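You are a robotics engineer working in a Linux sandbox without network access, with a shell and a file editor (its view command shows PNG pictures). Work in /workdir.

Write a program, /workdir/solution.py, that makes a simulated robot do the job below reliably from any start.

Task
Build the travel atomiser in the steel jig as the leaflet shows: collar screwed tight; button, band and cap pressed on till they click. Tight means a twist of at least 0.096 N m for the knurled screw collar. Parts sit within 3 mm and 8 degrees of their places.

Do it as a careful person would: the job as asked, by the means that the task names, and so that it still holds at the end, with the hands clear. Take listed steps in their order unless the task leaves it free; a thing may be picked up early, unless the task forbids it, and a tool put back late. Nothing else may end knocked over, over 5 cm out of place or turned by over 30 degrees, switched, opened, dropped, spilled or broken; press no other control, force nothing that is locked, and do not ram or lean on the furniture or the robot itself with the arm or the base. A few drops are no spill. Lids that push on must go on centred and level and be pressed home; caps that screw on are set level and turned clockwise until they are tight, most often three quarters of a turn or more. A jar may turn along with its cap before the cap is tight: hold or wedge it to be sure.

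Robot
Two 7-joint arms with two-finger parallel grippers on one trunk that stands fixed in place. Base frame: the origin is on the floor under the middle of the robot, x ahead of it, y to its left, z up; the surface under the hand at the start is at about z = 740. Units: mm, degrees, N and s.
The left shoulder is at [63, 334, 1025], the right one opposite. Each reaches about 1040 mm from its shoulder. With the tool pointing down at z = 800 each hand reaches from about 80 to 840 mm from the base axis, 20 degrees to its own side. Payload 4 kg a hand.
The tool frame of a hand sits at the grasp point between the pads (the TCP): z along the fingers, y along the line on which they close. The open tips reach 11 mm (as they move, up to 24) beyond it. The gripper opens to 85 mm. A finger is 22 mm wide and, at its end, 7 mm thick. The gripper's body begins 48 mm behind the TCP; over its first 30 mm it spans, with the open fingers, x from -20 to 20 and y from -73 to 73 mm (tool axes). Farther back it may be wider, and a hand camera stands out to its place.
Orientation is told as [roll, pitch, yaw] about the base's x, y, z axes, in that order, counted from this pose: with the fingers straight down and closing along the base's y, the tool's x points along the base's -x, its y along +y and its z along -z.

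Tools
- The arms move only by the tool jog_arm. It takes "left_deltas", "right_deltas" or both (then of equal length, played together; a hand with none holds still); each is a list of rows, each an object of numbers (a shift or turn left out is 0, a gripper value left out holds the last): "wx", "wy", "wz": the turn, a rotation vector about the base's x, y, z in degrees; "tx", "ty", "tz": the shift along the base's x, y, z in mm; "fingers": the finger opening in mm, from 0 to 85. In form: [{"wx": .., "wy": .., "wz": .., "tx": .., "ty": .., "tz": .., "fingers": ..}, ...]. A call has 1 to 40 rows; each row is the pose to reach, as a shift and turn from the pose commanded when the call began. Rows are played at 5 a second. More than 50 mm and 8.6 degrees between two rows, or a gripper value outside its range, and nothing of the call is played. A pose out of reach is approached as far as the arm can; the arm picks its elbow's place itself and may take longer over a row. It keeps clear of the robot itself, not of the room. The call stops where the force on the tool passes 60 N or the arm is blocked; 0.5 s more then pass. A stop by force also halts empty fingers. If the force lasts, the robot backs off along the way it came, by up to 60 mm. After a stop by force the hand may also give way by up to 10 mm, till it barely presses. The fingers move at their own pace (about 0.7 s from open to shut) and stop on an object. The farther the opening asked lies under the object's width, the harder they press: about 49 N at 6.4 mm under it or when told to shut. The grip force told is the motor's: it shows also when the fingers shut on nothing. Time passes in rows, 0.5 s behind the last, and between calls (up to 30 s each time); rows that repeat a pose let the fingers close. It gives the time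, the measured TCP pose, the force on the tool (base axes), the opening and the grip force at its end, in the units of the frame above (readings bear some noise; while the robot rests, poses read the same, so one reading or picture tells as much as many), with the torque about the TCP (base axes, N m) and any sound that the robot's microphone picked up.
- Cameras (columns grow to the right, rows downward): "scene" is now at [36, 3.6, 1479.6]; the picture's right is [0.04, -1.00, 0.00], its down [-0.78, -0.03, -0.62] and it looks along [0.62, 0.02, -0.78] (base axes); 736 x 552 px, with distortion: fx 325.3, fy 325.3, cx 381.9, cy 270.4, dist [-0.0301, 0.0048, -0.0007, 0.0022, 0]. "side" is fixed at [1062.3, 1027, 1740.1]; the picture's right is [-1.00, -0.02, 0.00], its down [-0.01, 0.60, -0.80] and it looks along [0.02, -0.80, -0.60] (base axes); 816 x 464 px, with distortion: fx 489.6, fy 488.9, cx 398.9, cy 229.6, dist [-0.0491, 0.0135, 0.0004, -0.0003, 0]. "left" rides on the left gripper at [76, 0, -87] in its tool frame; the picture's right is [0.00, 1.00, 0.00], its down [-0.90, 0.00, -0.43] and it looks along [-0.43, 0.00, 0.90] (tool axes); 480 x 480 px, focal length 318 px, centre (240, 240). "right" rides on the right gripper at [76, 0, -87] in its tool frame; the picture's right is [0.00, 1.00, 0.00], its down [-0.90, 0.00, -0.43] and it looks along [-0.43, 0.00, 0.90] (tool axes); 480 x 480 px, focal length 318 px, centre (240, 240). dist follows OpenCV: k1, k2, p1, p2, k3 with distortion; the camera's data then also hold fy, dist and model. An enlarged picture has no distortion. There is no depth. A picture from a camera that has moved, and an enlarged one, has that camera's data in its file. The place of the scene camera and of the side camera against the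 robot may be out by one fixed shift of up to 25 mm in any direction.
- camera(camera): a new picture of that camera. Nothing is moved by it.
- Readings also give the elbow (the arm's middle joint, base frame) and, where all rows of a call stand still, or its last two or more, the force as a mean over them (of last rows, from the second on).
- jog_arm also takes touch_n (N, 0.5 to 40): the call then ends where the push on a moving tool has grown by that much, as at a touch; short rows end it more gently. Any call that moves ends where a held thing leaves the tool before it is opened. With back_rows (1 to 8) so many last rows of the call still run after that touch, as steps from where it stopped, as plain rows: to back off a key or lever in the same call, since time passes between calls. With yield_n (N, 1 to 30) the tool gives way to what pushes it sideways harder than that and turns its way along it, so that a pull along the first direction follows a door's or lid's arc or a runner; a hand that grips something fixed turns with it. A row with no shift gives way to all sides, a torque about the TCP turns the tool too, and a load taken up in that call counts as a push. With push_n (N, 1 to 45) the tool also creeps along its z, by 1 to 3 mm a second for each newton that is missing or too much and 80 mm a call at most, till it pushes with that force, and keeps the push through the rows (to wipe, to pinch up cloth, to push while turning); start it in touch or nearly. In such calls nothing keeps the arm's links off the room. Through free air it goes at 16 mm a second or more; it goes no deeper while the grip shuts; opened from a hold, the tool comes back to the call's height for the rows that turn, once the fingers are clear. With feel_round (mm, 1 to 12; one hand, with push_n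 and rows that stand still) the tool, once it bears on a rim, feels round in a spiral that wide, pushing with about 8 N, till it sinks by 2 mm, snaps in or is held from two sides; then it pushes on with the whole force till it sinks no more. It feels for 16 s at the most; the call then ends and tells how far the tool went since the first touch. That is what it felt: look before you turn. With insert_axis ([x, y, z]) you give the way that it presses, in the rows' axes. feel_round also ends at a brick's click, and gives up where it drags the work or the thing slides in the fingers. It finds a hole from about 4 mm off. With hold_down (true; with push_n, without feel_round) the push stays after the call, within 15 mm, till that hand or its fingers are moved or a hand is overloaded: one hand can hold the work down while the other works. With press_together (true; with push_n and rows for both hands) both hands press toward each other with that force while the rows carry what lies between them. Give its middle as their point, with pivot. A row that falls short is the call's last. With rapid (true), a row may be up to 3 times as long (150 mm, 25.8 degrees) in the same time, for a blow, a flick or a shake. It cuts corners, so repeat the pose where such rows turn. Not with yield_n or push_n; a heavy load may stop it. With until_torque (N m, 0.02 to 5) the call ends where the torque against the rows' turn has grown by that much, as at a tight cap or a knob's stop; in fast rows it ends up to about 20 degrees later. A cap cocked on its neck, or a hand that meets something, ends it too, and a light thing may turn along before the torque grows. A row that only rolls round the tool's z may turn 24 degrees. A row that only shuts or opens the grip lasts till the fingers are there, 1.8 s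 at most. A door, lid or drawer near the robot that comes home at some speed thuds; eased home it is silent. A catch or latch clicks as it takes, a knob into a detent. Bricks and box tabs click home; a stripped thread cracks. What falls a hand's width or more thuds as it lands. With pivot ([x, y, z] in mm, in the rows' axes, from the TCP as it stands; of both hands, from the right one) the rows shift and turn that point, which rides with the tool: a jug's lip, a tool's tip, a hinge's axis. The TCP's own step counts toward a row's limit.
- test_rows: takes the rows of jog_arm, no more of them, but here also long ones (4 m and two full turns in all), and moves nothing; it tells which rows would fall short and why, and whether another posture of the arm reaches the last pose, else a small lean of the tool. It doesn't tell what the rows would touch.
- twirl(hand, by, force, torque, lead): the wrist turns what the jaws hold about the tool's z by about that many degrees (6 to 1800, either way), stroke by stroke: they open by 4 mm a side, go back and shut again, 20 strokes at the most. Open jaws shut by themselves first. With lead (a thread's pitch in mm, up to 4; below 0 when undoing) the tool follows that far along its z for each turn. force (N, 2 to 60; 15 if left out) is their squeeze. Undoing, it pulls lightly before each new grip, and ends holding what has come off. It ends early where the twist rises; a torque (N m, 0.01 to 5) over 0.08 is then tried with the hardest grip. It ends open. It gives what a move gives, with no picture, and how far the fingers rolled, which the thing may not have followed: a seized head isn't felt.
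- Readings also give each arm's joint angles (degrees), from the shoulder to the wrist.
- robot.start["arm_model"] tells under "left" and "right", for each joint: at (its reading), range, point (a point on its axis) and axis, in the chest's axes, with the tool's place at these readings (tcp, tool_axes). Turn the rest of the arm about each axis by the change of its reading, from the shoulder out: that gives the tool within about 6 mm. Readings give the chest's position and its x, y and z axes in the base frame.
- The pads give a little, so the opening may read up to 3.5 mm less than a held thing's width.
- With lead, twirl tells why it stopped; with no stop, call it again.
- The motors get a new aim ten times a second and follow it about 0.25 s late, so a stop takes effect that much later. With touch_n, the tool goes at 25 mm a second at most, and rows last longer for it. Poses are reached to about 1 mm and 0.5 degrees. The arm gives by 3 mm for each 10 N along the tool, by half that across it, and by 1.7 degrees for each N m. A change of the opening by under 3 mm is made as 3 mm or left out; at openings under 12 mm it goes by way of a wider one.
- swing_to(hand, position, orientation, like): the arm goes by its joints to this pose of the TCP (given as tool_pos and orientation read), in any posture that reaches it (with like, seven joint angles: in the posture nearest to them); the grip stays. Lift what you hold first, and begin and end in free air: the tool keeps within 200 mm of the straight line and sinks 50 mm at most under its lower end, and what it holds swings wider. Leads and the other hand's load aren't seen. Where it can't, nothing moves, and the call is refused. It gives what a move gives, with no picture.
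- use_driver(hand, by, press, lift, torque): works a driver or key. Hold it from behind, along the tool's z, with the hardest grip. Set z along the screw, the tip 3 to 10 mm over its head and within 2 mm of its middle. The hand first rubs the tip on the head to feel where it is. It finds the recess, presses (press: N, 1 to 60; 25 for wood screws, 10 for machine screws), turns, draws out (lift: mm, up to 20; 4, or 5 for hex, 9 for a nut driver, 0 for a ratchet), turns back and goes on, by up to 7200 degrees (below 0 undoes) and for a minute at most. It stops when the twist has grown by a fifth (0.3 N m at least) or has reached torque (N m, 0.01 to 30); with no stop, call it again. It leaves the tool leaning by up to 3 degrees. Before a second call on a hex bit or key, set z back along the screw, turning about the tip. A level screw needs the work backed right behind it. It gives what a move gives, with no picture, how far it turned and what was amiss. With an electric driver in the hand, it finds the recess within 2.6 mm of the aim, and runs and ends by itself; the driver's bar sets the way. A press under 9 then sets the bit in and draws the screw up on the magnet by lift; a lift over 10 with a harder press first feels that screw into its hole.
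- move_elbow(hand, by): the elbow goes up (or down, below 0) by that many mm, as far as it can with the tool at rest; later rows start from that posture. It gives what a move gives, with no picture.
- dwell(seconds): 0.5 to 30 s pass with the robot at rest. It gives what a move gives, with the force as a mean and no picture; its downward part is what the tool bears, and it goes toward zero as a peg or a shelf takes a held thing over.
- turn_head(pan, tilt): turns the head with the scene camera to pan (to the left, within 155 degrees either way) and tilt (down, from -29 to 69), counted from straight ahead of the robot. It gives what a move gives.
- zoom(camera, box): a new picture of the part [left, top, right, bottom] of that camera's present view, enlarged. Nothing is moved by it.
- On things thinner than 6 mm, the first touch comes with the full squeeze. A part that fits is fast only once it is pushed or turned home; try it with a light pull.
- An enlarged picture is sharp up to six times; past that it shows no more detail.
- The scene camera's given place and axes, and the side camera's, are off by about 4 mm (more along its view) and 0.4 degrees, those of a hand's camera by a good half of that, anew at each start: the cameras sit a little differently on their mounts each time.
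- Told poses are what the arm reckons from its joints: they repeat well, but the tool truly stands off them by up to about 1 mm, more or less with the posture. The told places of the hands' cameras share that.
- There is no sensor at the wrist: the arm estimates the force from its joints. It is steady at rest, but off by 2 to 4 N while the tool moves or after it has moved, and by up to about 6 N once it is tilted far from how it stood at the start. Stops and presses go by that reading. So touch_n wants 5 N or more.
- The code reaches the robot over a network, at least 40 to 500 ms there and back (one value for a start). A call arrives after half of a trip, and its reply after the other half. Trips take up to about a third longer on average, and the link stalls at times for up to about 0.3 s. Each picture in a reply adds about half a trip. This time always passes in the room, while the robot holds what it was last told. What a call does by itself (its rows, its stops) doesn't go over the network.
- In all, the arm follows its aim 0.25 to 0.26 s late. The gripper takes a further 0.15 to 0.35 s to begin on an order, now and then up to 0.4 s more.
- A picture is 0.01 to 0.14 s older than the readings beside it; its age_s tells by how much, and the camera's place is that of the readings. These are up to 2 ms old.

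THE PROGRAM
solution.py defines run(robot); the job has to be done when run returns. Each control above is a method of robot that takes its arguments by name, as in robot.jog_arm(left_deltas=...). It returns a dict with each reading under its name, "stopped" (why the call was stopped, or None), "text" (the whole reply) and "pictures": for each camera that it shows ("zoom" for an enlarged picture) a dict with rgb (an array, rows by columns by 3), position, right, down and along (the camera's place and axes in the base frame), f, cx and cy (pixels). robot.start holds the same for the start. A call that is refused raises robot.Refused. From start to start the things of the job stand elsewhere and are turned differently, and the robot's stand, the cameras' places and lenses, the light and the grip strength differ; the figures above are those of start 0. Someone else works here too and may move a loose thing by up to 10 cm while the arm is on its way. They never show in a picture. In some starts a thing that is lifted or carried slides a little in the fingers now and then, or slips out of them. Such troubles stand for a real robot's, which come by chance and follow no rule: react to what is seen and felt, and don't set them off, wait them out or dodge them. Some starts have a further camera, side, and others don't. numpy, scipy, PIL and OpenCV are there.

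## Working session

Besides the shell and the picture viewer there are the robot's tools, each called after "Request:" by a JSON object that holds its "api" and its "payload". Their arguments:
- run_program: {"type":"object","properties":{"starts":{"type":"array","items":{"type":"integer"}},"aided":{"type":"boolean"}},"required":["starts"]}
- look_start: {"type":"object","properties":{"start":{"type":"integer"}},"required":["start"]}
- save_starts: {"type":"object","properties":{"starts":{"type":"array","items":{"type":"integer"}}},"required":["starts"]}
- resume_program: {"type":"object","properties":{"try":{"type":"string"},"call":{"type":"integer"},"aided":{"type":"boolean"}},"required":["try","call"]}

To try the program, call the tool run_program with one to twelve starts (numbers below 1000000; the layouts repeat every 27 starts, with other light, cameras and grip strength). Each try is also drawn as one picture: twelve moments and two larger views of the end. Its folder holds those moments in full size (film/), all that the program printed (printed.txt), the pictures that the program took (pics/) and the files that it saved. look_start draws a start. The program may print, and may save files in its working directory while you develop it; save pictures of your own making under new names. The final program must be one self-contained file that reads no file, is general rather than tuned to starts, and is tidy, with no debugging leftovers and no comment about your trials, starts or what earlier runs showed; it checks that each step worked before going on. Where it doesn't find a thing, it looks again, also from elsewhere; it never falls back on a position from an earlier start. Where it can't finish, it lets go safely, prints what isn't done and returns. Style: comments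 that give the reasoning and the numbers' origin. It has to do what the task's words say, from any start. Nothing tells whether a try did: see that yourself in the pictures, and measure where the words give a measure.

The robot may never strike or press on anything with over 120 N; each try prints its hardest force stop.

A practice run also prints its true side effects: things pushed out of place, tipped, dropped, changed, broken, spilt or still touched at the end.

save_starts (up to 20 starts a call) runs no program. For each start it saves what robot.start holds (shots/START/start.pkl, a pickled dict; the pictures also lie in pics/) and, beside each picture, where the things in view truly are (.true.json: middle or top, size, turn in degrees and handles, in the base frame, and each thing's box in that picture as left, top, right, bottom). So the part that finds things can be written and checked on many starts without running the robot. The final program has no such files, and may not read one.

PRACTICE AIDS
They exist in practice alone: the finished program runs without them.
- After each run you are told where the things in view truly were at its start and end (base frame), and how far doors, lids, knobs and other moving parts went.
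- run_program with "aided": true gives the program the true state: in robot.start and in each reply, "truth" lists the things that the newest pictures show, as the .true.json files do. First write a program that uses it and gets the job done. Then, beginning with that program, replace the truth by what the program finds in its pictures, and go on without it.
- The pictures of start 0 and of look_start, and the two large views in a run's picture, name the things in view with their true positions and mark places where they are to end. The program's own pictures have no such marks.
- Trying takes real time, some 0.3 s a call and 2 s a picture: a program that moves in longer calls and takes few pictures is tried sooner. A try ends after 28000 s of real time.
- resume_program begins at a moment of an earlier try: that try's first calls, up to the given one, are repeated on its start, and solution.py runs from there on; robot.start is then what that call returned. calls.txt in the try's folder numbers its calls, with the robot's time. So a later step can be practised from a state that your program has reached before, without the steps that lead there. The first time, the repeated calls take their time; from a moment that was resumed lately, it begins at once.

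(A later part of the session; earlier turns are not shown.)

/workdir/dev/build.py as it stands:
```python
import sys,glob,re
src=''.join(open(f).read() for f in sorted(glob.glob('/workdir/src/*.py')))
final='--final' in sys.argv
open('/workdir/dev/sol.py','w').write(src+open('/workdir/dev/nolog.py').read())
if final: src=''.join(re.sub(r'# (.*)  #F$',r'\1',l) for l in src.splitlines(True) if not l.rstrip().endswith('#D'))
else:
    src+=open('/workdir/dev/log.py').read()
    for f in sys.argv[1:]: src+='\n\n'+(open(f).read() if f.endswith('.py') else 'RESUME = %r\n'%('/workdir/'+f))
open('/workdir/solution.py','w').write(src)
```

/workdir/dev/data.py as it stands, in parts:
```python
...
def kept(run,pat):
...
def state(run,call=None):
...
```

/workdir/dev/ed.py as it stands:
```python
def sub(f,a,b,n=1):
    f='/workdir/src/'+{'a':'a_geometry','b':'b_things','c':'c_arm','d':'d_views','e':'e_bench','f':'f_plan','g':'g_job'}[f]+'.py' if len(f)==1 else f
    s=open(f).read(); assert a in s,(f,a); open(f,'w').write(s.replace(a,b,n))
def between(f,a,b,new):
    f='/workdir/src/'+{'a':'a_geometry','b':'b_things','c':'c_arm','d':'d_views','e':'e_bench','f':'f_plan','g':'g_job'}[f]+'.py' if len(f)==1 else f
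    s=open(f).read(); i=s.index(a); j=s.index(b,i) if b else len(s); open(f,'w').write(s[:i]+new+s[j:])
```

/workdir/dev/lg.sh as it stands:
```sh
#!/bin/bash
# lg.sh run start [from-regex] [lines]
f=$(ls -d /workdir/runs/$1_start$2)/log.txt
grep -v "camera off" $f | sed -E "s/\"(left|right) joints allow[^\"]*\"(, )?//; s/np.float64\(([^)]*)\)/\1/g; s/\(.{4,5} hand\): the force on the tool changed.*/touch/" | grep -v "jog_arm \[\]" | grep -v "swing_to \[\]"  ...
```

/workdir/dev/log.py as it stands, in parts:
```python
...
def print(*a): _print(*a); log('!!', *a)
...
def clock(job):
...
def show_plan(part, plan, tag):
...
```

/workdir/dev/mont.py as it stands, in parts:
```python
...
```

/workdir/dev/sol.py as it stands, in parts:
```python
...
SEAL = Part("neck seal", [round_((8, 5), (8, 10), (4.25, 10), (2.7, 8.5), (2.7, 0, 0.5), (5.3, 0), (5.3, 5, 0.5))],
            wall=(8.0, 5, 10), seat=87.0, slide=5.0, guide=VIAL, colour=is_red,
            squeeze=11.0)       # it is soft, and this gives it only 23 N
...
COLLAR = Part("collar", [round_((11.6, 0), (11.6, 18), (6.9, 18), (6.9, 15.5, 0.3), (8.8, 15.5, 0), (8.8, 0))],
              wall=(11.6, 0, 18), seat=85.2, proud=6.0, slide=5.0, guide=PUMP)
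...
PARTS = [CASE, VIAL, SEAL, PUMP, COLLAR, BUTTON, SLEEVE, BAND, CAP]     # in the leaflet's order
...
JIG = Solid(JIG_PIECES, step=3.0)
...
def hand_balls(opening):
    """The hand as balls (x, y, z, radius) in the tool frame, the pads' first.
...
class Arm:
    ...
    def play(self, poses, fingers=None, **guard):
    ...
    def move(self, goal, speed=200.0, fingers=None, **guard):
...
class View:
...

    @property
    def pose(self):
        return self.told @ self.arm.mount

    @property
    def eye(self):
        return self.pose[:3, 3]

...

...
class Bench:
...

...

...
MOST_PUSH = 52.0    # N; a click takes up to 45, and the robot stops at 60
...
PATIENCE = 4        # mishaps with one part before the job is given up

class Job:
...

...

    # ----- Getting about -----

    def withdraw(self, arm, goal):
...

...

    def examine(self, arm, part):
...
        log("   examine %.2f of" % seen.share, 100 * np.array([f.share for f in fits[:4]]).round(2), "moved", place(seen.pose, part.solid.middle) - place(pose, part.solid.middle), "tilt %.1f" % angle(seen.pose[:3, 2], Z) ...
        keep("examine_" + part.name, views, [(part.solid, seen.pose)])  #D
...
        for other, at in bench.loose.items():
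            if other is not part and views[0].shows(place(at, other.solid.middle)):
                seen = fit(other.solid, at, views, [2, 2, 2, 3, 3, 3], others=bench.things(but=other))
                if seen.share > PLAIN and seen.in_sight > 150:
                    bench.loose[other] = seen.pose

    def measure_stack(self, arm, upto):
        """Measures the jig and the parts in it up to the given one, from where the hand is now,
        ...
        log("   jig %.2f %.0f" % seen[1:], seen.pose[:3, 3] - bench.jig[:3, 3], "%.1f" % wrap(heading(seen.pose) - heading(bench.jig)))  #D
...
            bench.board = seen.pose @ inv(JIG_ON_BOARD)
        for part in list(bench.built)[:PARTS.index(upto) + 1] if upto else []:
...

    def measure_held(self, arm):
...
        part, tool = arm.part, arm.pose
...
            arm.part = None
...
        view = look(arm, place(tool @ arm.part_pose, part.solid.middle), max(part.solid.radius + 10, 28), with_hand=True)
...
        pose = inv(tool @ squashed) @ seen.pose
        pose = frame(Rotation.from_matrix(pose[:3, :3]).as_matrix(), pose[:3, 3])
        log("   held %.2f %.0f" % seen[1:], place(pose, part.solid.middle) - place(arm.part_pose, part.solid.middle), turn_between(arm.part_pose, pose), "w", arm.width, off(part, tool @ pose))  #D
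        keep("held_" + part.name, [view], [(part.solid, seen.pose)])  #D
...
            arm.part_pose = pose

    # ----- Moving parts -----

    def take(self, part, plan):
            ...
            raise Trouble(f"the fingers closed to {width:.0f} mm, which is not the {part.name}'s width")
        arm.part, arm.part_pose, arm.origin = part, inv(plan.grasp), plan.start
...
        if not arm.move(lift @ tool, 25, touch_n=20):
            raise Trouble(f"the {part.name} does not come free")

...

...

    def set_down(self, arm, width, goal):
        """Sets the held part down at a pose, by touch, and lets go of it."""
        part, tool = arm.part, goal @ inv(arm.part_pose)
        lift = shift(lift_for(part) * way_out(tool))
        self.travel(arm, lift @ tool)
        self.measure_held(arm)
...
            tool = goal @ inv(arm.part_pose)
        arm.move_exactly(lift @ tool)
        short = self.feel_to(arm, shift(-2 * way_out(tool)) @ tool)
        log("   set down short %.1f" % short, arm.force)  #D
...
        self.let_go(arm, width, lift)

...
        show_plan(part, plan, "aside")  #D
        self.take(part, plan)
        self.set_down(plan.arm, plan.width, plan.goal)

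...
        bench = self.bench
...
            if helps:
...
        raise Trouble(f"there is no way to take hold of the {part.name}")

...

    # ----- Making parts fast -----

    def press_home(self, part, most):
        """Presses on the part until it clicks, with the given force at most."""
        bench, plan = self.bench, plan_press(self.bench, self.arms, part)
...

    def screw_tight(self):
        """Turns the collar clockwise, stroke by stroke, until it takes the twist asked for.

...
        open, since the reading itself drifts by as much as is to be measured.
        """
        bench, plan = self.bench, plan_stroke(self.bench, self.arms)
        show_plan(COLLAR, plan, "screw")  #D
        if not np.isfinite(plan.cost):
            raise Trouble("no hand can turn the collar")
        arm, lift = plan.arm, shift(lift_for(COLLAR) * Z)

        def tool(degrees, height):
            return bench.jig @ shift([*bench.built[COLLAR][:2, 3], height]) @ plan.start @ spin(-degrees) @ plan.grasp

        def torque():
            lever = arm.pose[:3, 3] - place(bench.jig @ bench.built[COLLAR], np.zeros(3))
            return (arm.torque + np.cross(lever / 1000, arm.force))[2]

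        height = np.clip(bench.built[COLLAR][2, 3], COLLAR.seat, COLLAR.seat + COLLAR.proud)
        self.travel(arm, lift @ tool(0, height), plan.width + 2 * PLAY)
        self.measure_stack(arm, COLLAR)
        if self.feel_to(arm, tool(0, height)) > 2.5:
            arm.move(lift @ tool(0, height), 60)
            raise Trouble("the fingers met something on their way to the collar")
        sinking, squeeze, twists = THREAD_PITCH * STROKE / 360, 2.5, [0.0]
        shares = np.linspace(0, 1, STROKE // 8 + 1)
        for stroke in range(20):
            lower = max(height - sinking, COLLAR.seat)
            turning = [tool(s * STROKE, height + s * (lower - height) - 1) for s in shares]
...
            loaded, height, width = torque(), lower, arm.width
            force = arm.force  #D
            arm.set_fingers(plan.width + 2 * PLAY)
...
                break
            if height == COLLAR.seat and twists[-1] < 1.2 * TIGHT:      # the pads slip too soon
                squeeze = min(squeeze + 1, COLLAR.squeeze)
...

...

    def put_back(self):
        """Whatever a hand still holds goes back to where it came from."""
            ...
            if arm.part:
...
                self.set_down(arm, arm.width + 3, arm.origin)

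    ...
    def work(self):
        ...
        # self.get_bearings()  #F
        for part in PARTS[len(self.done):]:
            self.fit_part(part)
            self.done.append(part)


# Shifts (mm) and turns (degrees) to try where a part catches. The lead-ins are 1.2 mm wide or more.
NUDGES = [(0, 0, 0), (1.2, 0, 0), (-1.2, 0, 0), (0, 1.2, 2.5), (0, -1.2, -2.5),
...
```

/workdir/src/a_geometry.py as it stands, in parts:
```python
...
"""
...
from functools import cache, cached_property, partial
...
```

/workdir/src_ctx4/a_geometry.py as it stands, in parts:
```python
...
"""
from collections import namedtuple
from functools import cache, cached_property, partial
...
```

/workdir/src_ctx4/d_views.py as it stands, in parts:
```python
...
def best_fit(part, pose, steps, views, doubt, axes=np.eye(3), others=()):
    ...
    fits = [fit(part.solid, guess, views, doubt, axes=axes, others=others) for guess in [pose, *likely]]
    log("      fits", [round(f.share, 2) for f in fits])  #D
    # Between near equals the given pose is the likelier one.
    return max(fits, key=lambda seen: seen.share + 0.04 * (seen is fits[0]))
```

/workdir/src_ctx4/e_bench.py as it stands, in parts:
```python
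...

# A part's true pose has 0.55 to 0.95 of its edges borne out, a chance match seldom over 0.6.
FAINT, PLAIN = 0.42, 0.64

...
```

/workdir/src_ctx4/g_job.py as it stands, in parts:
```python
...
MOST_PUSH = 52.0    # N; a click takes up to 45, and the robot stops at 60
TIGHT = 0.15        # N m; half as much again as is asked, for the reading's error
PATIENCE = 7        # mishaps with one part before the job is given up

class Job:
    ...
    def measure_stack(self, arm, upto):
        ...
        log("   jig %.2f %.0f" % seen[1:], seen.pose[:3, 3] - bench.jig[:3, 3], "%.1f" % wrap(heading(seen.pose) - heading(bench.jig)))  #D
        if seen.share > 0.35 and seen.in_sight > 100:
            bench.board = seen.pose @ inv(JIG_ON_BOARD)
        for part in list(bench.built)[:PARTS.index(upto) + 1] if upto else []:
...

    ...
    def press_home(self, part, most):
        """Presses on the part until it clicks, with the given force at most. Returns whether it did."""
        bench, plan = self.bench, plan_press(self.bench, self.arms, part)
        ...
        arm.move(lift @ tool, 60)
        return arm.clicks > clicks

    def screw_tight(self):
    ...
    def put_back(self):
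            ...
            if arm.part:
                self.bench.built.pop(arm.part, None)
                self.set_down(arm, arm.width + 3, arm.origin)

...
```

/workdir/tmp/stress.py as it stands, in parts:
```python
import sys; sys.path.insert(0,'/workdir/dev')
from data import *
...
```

```bash
cd /workdir
cat > tmp/e4.py <<'E'
import sys; sys.path.insert(0,'/workdir/dev')
from ed import *
between('g','    def examine(self','    def measure_stack','''    def examine(self, arm, part):
        """Makes sure of a part from close by: that it is there, exactly where, and which way up."""
        bench, pose = self.bench, self.bench.pose_of(part)
        views = self.close_views(arm, part, pose)
        bench.forget(part)
        near, others, doubt = np.arange(-15, 16, 2.5), bench.things(), [3, 3, 3, 6, 6, 6]
        fits = [best_fit(part, guess, grid(near, near, near, [0], [0], [0]), views, doubt, others=others)
                for guess in ([pose] if part.either_way_up else [pose, pose @ part.upside_down])]
        if max(seen.share for seen in fits) < SURE:
            fits += [fit(part.solid, guess, views, doubt, others=others) for level in (True, False)
                     for guess in search(bench, part, [place(pose, part.solid.middle)], views, level)]
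        seen = max(fits, key=lambda seen: has_its_colour(part, seen.pose, views) * (seen.share + 0.04 * (seen is fits[0])))
        bench.note(part, seen.pose)
        log("   examine %.2f of" % seen.share, 100 * np.array([f.share for f in fits[:4]]).round(2), "moved", place(seen.pose, part.solid.middle) - place(pose, part.solid.middle), "tilt %.1f" % angle(seen.pose[:3, 2], Z), off(part, seen.pose), *(["IN", bench.built[part][:3, 3] - part.seat * Z, "%.1f" % wrap(heading(bench.built[part]), 90)] if part in bench.built else []))  #D
        keep("examine_" + part.name, views, [(part.solid, seen.pose)])  #D
        # In the jig, the edges of the other parts can bear out up to half of one that is missing.
        if seen.share < (0.55 if part in bench.built else FAINT) or not has_its_colour(part, seen.pose, views):
            bench.forget(part)
            bench.mistaken.append((part, pose))
            raise Trouble(f"the {part.name} is not where it was expected")
        for other, at in bench.loose.items():
            if other is not part and views[0].shows(place(at, other.solid.middle)):
                seen = fit(other.solid, at, views, [2, 2, 2, 3, 3, 3], others=bench.things(but=other))
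                if seen.share > PLAIN and seen.in_sight > 150:
                    bench.loose[other] = seen.pose

''')
sub('g','''        if seen.share > 0.35 and seen.in_sight > 100:
            bench.board''','''        if seen.in_sight > 100:
            if seen.share < 0.35:
                raise Trouble("the jig is not where it was")
            bench.board''')
between('g','    def measure_held(self','    # ----- Moving parts','''    def measure_held(self, arm):
        """Measures how the part sits in the fingers. It can shift along the pads, most likely the
        way that it hung when lifted, and turn about the line between them, but hardly in any other way."""
        part, tool = arm.part, arm.pose
        if arm.width < arm.opening + 0.8:
            arm.part = None
            raise Trouble(f"the {part.name} is no longer between the fingers")
        view = look(arm, place(tool @ arm.part_pose, part.solid.middle), max(part.solid.radius + 10, 28), with_hand=True)
        squashed = np.diag([1, min((arm.width + 0.5) / part.width, 1) if part is SEAL else 1, 1, 1])
        lifted = arm.origin @ inv(arm.part_pose)
        down = -way_out(lifted) @ lifted[:3, :3]
        axes = np.stack([np.cross(Y, down), Y, down], 1)
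        slides = grid(np.arange(-8, 9, 2), [0], np.arange(-10, 31, 2), [0], np.arange(-40, 41, 5), [0])
        slides = slides[under_pads(part, inv(nudged(arm.part_pose, slides, part.solid.middle, axes)))[1].any(1)]
        seen = best_fit(part, tool @ squashed @ arm.part_pose, slides, [view], [1, 0.3, 2.5, 1, 5, 1],
                        tool[:3, :3] @ axes, self.bench.fixtures(but=part))
        pose = inv(tool @ squashed) @ seen.pose
        pose = frame(Rotation.from_matrix(pose[:3, :3]).as_matrix(), pose[:3, 3])
        log("   held %.2f %.0f" % seen[1:], place(pose, part.solid.middle) - place(arm.part_pose, part.solid.middle), turn_between(arm.part_pose, pose), "w", arm.width, off(part, tool @ pose))  #D
        keep("held_" + part.name, [view], [(part.solid, seen.pose)])  #D
        if seen.share > 0.3 and under_pads(part, inv(pose))[1].any():
            arm.part_pose = pose

''')
sub('g','''        arm.part, arm.part_pose, arm.origin = part, inv(plan.grasp), plan.start
''','''        arm.part, arm.part_pose, arm.origin = part, inv(plan.grasp), plan.start
        bench.forget(part)
''')
between('g','    def set_down(self','    # ----- Making parts fast','''    def fits_there(self, arm, pose, lift):
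        """Whether the hand, as it holds its part now, can bring it to within 1.5 mm of a pose."""
        tool = shift(1.5 * Z) @ pose @ inv(arm.part_pose)
        return np.isfinite(reach_costs(self.bench, arm, tool[None], hand_balls(arm.width), lift, self.bench.things(but=arm.part))[0])

    def set_down(self, arm, width, goal):
        """Sets the held part down at a pose, by touch, and lets go of it."""
        part, tool = arm.part, goal @ inv(arm.part_pose)
        lift = shift(lift_for(part) * way_out(tool))
        self.travel(arm, lift @ tool)
        self.measure_held(arm)
        if self.fits_there(arm, goal, lift_for(part)):
            tool = goal @ inv(arm.part_pose)
        arm.move_exactly(lift @ tool)
        short = self.feel_to(arm, shift(-2 * way_out(tool)) @ tool)
        log("   set down short %.1f" % short, arm.force)  #D
        self.bench.note(part, arm.pose @ arm.part_pose)
        self.let_go(arm, width, lift)

    def move_aside(self, part, plan):
        show_plan(part, plan, "aside")  #D
        self.take(part, plan)
        self.set_down(plan.arm, plan.width, plan.goal)

    def make_room(self, part):
        """Moves away a loose part that keeps the hands from the given one."""
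        bench = self.bench
        for other in sorted(set(bench.loose) - {part}, key=lambda other: norm(bench.loose[other][:3, 3] - bench.loose[part][:3, 3]))[:3]:
            at = bench.loose.pop(other)
            helps = any(np.isfinite(plan(bench, self.arms, part).cost) for plan in (plan_into_jig, plan_aside))
            bench.loose[other] = at
            if helps:
                self.examine(self.nearest_arm(at[:3, 3]), other)
                if np.isfinite((plan := plan_aside(bench, self.arms, other)).cost):
                    return self.move_aside(other, plan)
        raise Trouble(f"there is no way to take hold of the {part.name}")

    def bring(self, part, detours):
        """Takes a loose part into the jig. If it lies too badly for that, it is set down better
        instead, but less readily with each such detour."""
        plan = plan_into_jig(self.bench, self.arms, part)
        show_plan(part, plan, "jig")  #D
        if plan.cost > HANDLING + 1.5:
            aside = plan_aside(self.bench, self.arms, part)
            if aside.cost + 2 * detours < plan.cost:
                return self.move_aside(part, aside)
        if not np.isfinite(plan.cost):
            return self.make_room(part)
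        self.take(part, plan)
        self.set_in(part, plan)

    def set_in(self, part, plan):
        """Lowers the held part onto its guide. Where it catches, it tries a little to each side."""
        arm, bench = plan.arm, self.bench
        above = shift(headroom(bench, part) * Z)
        self.travel(arm, lookout(bench, arm, shift(10 * Z) @ above @ plan.goal @ inv(arm.part_pose)))
        self.measure_stack(arm, part.guide)
        self.measure_held(arm)
        goal = bench.resting_pose(part, plan.goal)
        # The parts stand loosely in each other. Once this one is on, it draws them back to the jig's axis.
        centring = shift((bench.jig[:3, 3] - goal[:3, 3]) * [1, 1, 0])
        entry = shift(max(part.slide - 2.5, 3) * Z)
        if not self.fits_there(arm, goal, headroom(bench, part)):
            raise Trouble(f"the {part.name} has shifted too far in the fingers")
        arm.move_exactly(above @ goal @ inv(arm.part_pose))
        bench.built[part] = inv(bench.jig) @ goal       # should it slip now, it will most likely fall in
        for x, y, yaw in NUDGES:
            tool = goal @ shift((x, y, 0)) @ spin(yaw * part.solid.square) @ inv(arm.part_pose)
            if x or y:
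                arm.move_exactly(shift((arm.pose[2, 3] + 4 - tool[2, 3]) * Z) @ tool, 25)
            arm.play(line(arm.aim, entry @ tool, 25) + line(entry @ tool, shift(-1.5 * Z) @ centring @ tool, 25), touch_n=TOUCH)
            short = arm.pose[2, 3] - tool[2, 3]
            log("   in short %.1f" % short, (x, y, yaw), arm.force, "w", arm.width, off(part))  #D
            if short > 0.7 * part.slide:
                self.measure_held(arm)
                short = (arm.pose @ arm.part_pose)[2, 3] - goal[2, 3]
            if short <= 0.7 * part.slide:       # from here it finds its own way, or else it is pushed
                bench.built[part] = inv(bench.jig) @ centring @ goal
                return self.let_go(arm, plan.width, shift(lift_in_jig(bench, part) * Z))
        arm.move(above @ goal @ inv(arm.part_pose), 25)
        bench.forget(part)
        raise Trouble(f"the {part.name} does not go in; it stops {short:.0f} mm short")

''')
between('g','    def screw_tight(self','    def put_back(self','''    def screw_tight(self):
        """Turns the collar clockwise, stroke by stroke, until it takes the twist asked for.

        The tool turns about the collar's axis, not its own, as it may have to lean. The pads slip
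        before the thread can strip. The twist is the change of the torque reading as the fingers
        open, since the reading itself drifts by as much as is to be measured.
        """
        bench, plan = self.bench, plan_stroke(self.bench, self.arms)
        show_plan(COLLAR, plan, "screw")  #D
        if not np.isfinite(plan.cost):
            raise Trouble("no hand can turn the collar")
        arm, lift = plan.arm, shift(lift_for(COLLAR) * Z)

        def tool(degrees, height):
            return bench.jig @ shift([*bench.built[COLLAR][:2, 3], height]) @ plan.start @ spin(-degrees) @ plan.grasp

        def torque():
            lever = arm.pose[:3, 3] - place(bench.jig @ bench.built[COLLAR], np.zeros(3))
            return (arm.torque + np.cross(lever / 1000, arm.force))[2]

        height = np.clip(bench.built[COLLAR][2, 3], COLLAR.seat, COLLAR.seat + COLLAR.proud)
        self.travel(arm, lift @ tool(0, height), plan.width + 2 * PLAY)
        self.measure_stack(arm, COLLAR)
        if self.feel_to(arm, tool(0, height)) > 2.5:
            arm.move(lift @ tool(0, height), 60)
            raise Trouble("the fingers met something on their way to the collar")
        sinking, squeeze, twists = THREAD_PITCH * STROKE / 360, 2.5, [0.0]
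        shares = np.linspace(0, 1, STROKE // 8 + 1)
        for stroke in range(20):
            lower = max(height - sinking, COLLAR.seat)
            turning = [tool(s * STROKE, height + s * (lower - height) - 1) for s in shares]
            turned_well = arm.play([turning[0], *turning, turning[-1]], plan.width - squeeze)
            loaded, height, width = torque(), lower, arm.width
            force = arm.force  #D
            arm.set_fingers(plan.width + 2 * PLAY)
            twists.append((loaded - torque()) * (height == COLLAR.seat))
            log("      stroke %d twist %.3f (%.3f) w %.1f sq %.1f" % (stroke, loaded - torque(), loaded, width, squeeze), force - arm.force, off(COLLAR))  #D
            if not turned_well or width < plan.width - squeeze + 0.3 or sorted(twists)[-2] > TIGHT:
                break
            if height == COLLAR.seat and twists[-1] < 1.2 * TIGHT:      # the pads slip too soon
                squeeze = min(squeeze + 1, COLLAR.squeeze)
            arm.play([tool(s * STROKE, height) for s in shares[::-1]] + [tool(0, height)])
        tight = sorted(twists)[-2] > TIGHT
        if tight:       # the twist has taken the parts to the end of their play; turn them back to its middle
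            arm.set_fingers(plan.width - squeeze)
            arm.move(tool(STROKE - 5, height), 20)
        bench.built[COLLAR][2, 3] = height
        self.let_go(arm, plan.width, lift)
        return tight

    # ----- The whole -----

    def advance(self, part, tally):
        """Looks at a part and does the next thing that it needs. Returns whether it needs nothing more."""
        bench = self.bench
        if bench.pose_of(part) is None:
            bench.mistaken = [wrong for wrong in bench.mistaken if wrong[0] is not part]    # perhaps too hastily
            raise Trouble(f"the {part.name} was not found")
        at = bench.pose_of(part)[:3, 3]
        if part in bench.built:
            arm = min(self.arms, key=lambda arm: norm(arm.pose[:3, 3] - at))
        else:
            arm = plan_into_jig(bench, self.arms, part).arm or self.nearest_arm(at)
        self.examine(arm, part)
        high = bench.built[part][2, 3] - part.seat if part in bench.built else np.inf
        fast = tally["fast"] or (part.proud and self.clicks > tally["clicks"] and part is not COLLAR)
        if abs(high) < 2 and (fast or not part.proud):
            bench.built[part] = frame(turn(heading(bench.built[part]) * Z), (*bench.built[part][:2, 3], part.seat))
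            return True
        if part in bench.built and (high < 0 - 2 or (high > part.proud + 2 and tally["pushed"])):
            bench.loose[part] = bench.jig @ bench.built.pop(part)   # it has to come out again
        if part in bench.loose:
            tally["clicks"], tally["fast"], tally["pushed"] = self.clicks, False, False
            tally["detours"] += 1
            self.bring(part, tally["detours"] - 1)
        elif high > part.proud + 2:
            tally["pushed"] = True
            self.press_home(part, GENTLE_PUSH)
        elif part is COLLAR:
            tally["fast"] = self.screw_tight()
        else:
            self.press_home(part, MOST_PUSH)
        return False

    def fit_part(self, part):
        """Brings one part home, whatever happens to it on the way."""
        tally, mishaps, upset = Counter(clicks=self.clicks), 0, False
        for _ in range(3 * PATIENCE):
            log("==", part.name, mishaps, clock(self))  #D
            try:
                if upset:
                    self.put_back()
                    if part not in self.bench.built:
                        self.survey()
                upset = False
                if self.advance(part, tally):
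                    return
            except (Trouble, self.robot.Refused) as trouble:
                print(f"At the {part.name}: {trouble}.")
                mishaps, upset = mishaps + 1, True
                if mishaps == PATIENCE:
                    break
        raise Trouble(f"the {part.name} could not be fitted")

''')
sub('g','''                self.bench.built.pop(arm.part, None)
''','''                self.bench.forget(arm.part)
''')
between('g','        for part in PARTS[len(self.done):]:','# Shifts (mm)','''        for part in PARTS[len(self.done):]:
            self.fit_part(part)
            self.done.append(part)


''')
sub('g','''    # ----- Getting about -----
''','''    @property
    def clicks(self):
        return sum(arm.clicks for arm in self.arms)

    # ----- Getting about -----
''')
sub('g','''TIGHT = 0.15        # N m; half as much again as is asked, for the reading's error
PATIENCE = 7 ''','''GENTLE_PUSH = 20.0  # N; for a part that merely sticks on its way down
TIGHT = 0.13        # N m; what is asked, and 0.035 for the reading's error
PATIENCE = 4 ''')
sub('g','''until it clicks, with the given force at most. Returns whether it did."""''','''until it clicks, with the given force at most."""''')
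sub('g','''        return arm.clicks > clicks
''','')
sub('e','''# A part's true pose has 0.55 to 0.95 of its edges borne out, a chance match seldom over 0.6.
FAINT, PLAIN = 0.42, 0.64''','''# A part's true pose has 0.55 to 1 of its edges borne out. A chance match seldom has over 0.6, and
# the part itself in a wrong pose up to 0.75.
FAINT, PLAIN, SURE = 0.42, 0.64, 0.8''')
sub('a','from collections import namedtuple','from collections import Counter, namedtuple')
sub('d','''    log("      fits", [round(f.share, 2) for f in fits])  #D
''','')
E
python tmp/e4.py; python dev/build.py; export OMP_NUM_THREADS=1 OPENBLAS_NUM_THREADS=1; cat > tmp/t1.py <<'E'
import sys; sys.path.insert(0,"/workdir/dev")
from data import *
def up(b): b.board[2,3]+=0.8; return b
# cocked seals: close views
for run,pat,call in (('025_start7','check_neck',200),('025_start1','check_neck',200),('025_start18','check_neck',200),('025_start2','check_neck',320)):
    vs=kept(run,pat)[:2]; b,arms=state(run,vs[0].call); up(b); b.forget(SEAL); t=time.time()
    pose=b.jig@shift(87*Z); near=np.arange(-15,16,2.5); doubt=[3,3,3,6,6,6]
    fits=[best_fit(SEAL,g,grid(near,near,near,[0],[0],[0]),vs,doubt,others=b.things()) for g in (pose,pose@SEAL.upside_down)]
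    fits+=[fit(SEAL.solid,g,vs,doubt,others=b.things()) for level in (True,False) for g in search(b,SEAL,[pose[:3,3]],vs,level)]
    print(run,[('%.2f t%.0f z%.0f %d'%(f.share,angle(f.pose[:3,2],Z),place(f.pose,SEAL.solid.middle)[2],has_its_colour(SEAL,f.pose,vs))) for f in fits],'%.0fs'%(time.time()-t))
# survey with cocked seal
vs=kept('025_start12','survey')[8:14]; b,arms=state('025_start12',229); up(b); b.forget(SEAL); t=time.time(); find_parts(b,vs)
print({p.name:(place(T,p.solid.middle).round(),round(angle(T[:3,2],Z))) for p,T in b.loose.items()},time.time()-t)
# first surveys from scratch
for run in ('025_start1','025_start18','025_start7'):
    vs=kept(run,'survey')[:8]; b,arms=state(run,60); up(b); old=dict(b.loose); b.loose={}; b.built={}; t=time.time(); find_parts(b,vs)
    print(run,{p.name:round(float(norm(place(T,p.solid.middle)-place(old[p],p.solid.middle))),1) for p,T in b.loose.items() if p in old},len(b.loose),'%.0fs'%(time.time()-t))
    for p in PARTS[:4]: b.loose.pop(p); b.built[p]=shift(p.seat*Z)
    b.loose.pop(COLLAR); b.built[COLLAR]=shift((1,-1,91)); t=time.time(); pl=plan_stroke(b,arms); print('   stroke',pl.cost,pitch_of(pl.grasp),pl.grasp[:3,3],time.time()-t)
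for run in ('025_start2','025_start11','025_start12'):
    b,arms=state(run,60); up(b)
    for p in PARTS[:5]: b.forget(p); b.built[p]=shift(p.seat*Z)
    b.built[COLLAR]=shift((1,-2,91)); pl=plan_stroke(b,arms); print(run,'stroke',pl.cost,pitch_of(pl.grasp),pl.grasp[:3,3])
    for p in PARTS[5:]:
        b.forget(p); b.built[p]=shift((p.seat+p.proud)*Z); pl=plan_press(b,arms,p); print('    press',p.name,round(pl.cost,1),pitch_of(pl.grasp))
E
python tmp/t1.py
```

```text
025_start7 ['0.63 t8 z846 1', '0.60 t175 z850 1', '0.62 t9 z845 1', '0.62 t4 z846 1', '0.12 t62 z786 0', '0.16 t71 z785 0', '0.94 t42 z846 1', '0.94 t42 z846 1', '0.55 t129 z853 1', '0.06 t59 z779 0', '0.10 t63 z782 0'] 2s
025_start1 ['0.60 t4 z845 1', '0.59 t167 z850 1', '0.59 t7 z845 1', '0.60 t10 z845 1', '0.00 t87 z783 0', '0.00 t88 z782 0', '0.97 t42 z847 1', '0.97 t42 z847 1', '0.00 t57 z781 0', '0.00 t62 z782 0', '0.00 t66 z784 0'] 2s
025_start18 ['0.19 t9 z859 0', '0.18 t175 z863 0', '0.82 t61 z782 1', '0.57 t70 z785 1', '0.10 t97 z847 0', '0.13 t97 z847 0', '0.90 t56 z783 1', '0.60 t57 z782 1', '0.21 t56 z848 0'] 2s
025_start2 ['1.00 t1 z844 1', '0.71 t179 z849 1', '1.00 t1 z844 1', '0.99 t0 z844 1', '0.99 t2 z844 1', '0.99 t1 z844 1', '0.18 t57 z781 1', '0.17 t60 z783 1'] 2s
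{'pump': (array([660., 110., 796.]), 1), 'collar': (array([ 716., -257.,  760.]), 2), 'button': (array([659., 176., 746.]), 6), 'sleeve': (array([634., -31., 769.]), 1), 'band': (array([ 625., -295.,  752.]), 20), 'cap': (array([ 610., -219.,  769.]), 89)} 4.650443077087402
025_start1 {'case': 0.4, 'vial': 0.0, 'neck seal': 0.3, 'pump': 0.1, 'collar': 0.1, 'button': 0.1, 'sleeve': 0.0, 'band': 0.0, 'cap': 0.0} 9 71s
   stroke 1.1150013593397836 -8.0 [ 1.97  0.   27.04] 1.0087227821350098
025_start18 {'case': 387.9, 'vial': 0.0, 'neck seal': 0.1, 'pump': 0.2, 'collar': 0.0, 'button': 0.1, 'sleeve': 0.1, 'band': 0.0, 'cap': 214.7} 9 47s
   stroke 1.0385388112173526 -8.0 [ 1.97  0.   27.04] 1.4626121520996094
025_start7 {'case': 0.2, 'vial': 0.0, 'neck seal': 0.1, 'pump': 0.1, 'collar': 0.0, 'button': 0.0, 'sleeve': 0.0, 'band': 0.0, 'cap': 0.0} 9 52s
   stroke 1.0193775065343738 -8.0 [ 1.97  0.   27.54] 0.8965573310852051
025_start2 stroke inf -135.0 [ 2.25  0.   14.75]
    press button 0.4 10.0
    press sleeve 1.2 12.0
    press band 1.1 12.0
    press cap 0.5 10.0
025_start11 stroke inf -135.0 [ 2.25  0.   14.75]
    press button 0.4 12.0
    press sleeve 1.4 12.0
    press band 1.1 12.0
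    press cap 0.6 15.0
025_start12 stroke inf -135.0 [ 2.25  0.   14.75]
    press button 0.6 12.0
    press sleeve 1.4 16.0
    press band 1.3 16.0
    press cap 0.8 15.0
```

```bash
cd /workdir; grep "^parts" runs/025_start18/log.txt | head -1 | tr '|' '\n' | cut -c1-90; dev/lg.sh 025 18 "== case" 14 130; ls runs/025_start12/film; python dev/mont.py tmp/m.jpg 3 440 runs/025_start12/k044* runs/025_start12/pics/$(ls runs/025_start12/pics | grep png | sed -n '50p') runs/025_start12/pics/$(ls runs/025_start12/pics | grep png | sed -n '51p')
```

```text
parts case [787. 209. 774.] t22 ERR [ 1.5  0.8 -0.6] tilt 23 
 vial [ 661. -119.  791.] t0 ERR [ 0.3 -0.6 -1. ] tilt 0 
 neck seal [585. 110. 763.] t5 ERR [ 0.2 -0.3 -0.9] tilt 0 
 pump [ 691. -161.  795.] t1 ERR [ 0.7 -1.2 -0. ] tilt 0 
 collar [ 627. -178.  760.] t0 ERR [ 0.4 -0.9 -0.8] tilt 0 
 button [ 653. -221.  746.] t2 ERR [ 0.3 -0.7 -1.2] tilt 0 
 sleeve [718.  95. 768.] t0 ERR [ 0.4 -0.2  0.3] tilt 0 
 band [628. 106. 756.] t1 ERR [ 0.4 -0.1 -0.4] tilt 0 
 cap [ 769. -177.  764.] t99 ERR [ 1.  -0.4 -0.9] tilt 98 MISSING []
== case 0 call 43 t 68 real 179 cpu 43
 fits [0.88, 0.88, 0.91, 0.9]
 fits [0.44, 0.47, 0.42, 0.45]
 examine 0.88 moved [-0.9 -0.2 0.3] tilt 22.6 ERR [ 0.7 0.6 -0.3] tilt 23
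 plan jig case 0.7 left w 30 pitch 40 [-13.3 0. 47.7]
 hover 0.94 388 [-0.2 -0.5 -0.5]
 grip short 0.1 w 29.1 [ 1.2 -0.8 -0.1]
 jig 0.84 404 [-0.1 0.2 -0. ] 0.0
 fits [0.79, 0.94, 0.94, 0.92]
 held 0.94 340 [-1.5 0. 4.1] [ 0.2 -3. 0.2] w 29.1 ERR [ 0.2 -1.5 -0.8] tilt 2
 in short 1.0 (0, 0, 0) [-3.3 -0.8 3.3] w 29.1 TRUE [614.0, 10.0] [760.0, 823.0] tilt 1
 fits [0.97, 0.95, 0.96, 0.95]
 check 0.97 876 [ 0.6 -0.3 0.6] tilt 0.2 yaw 0.1 ERR [ 0.5 -0.7 -0.5] tilt 0
== vial 0 call 83 t 165 real 280 cpu 46
00_0s.png
01_35s.png
02_60s.png
03_117s.png
04_150s.png
05_197s.png
06_252s.png
07_326s.png
08_408s.png
09_533s.png
10_665s.png
11_819s.png
```

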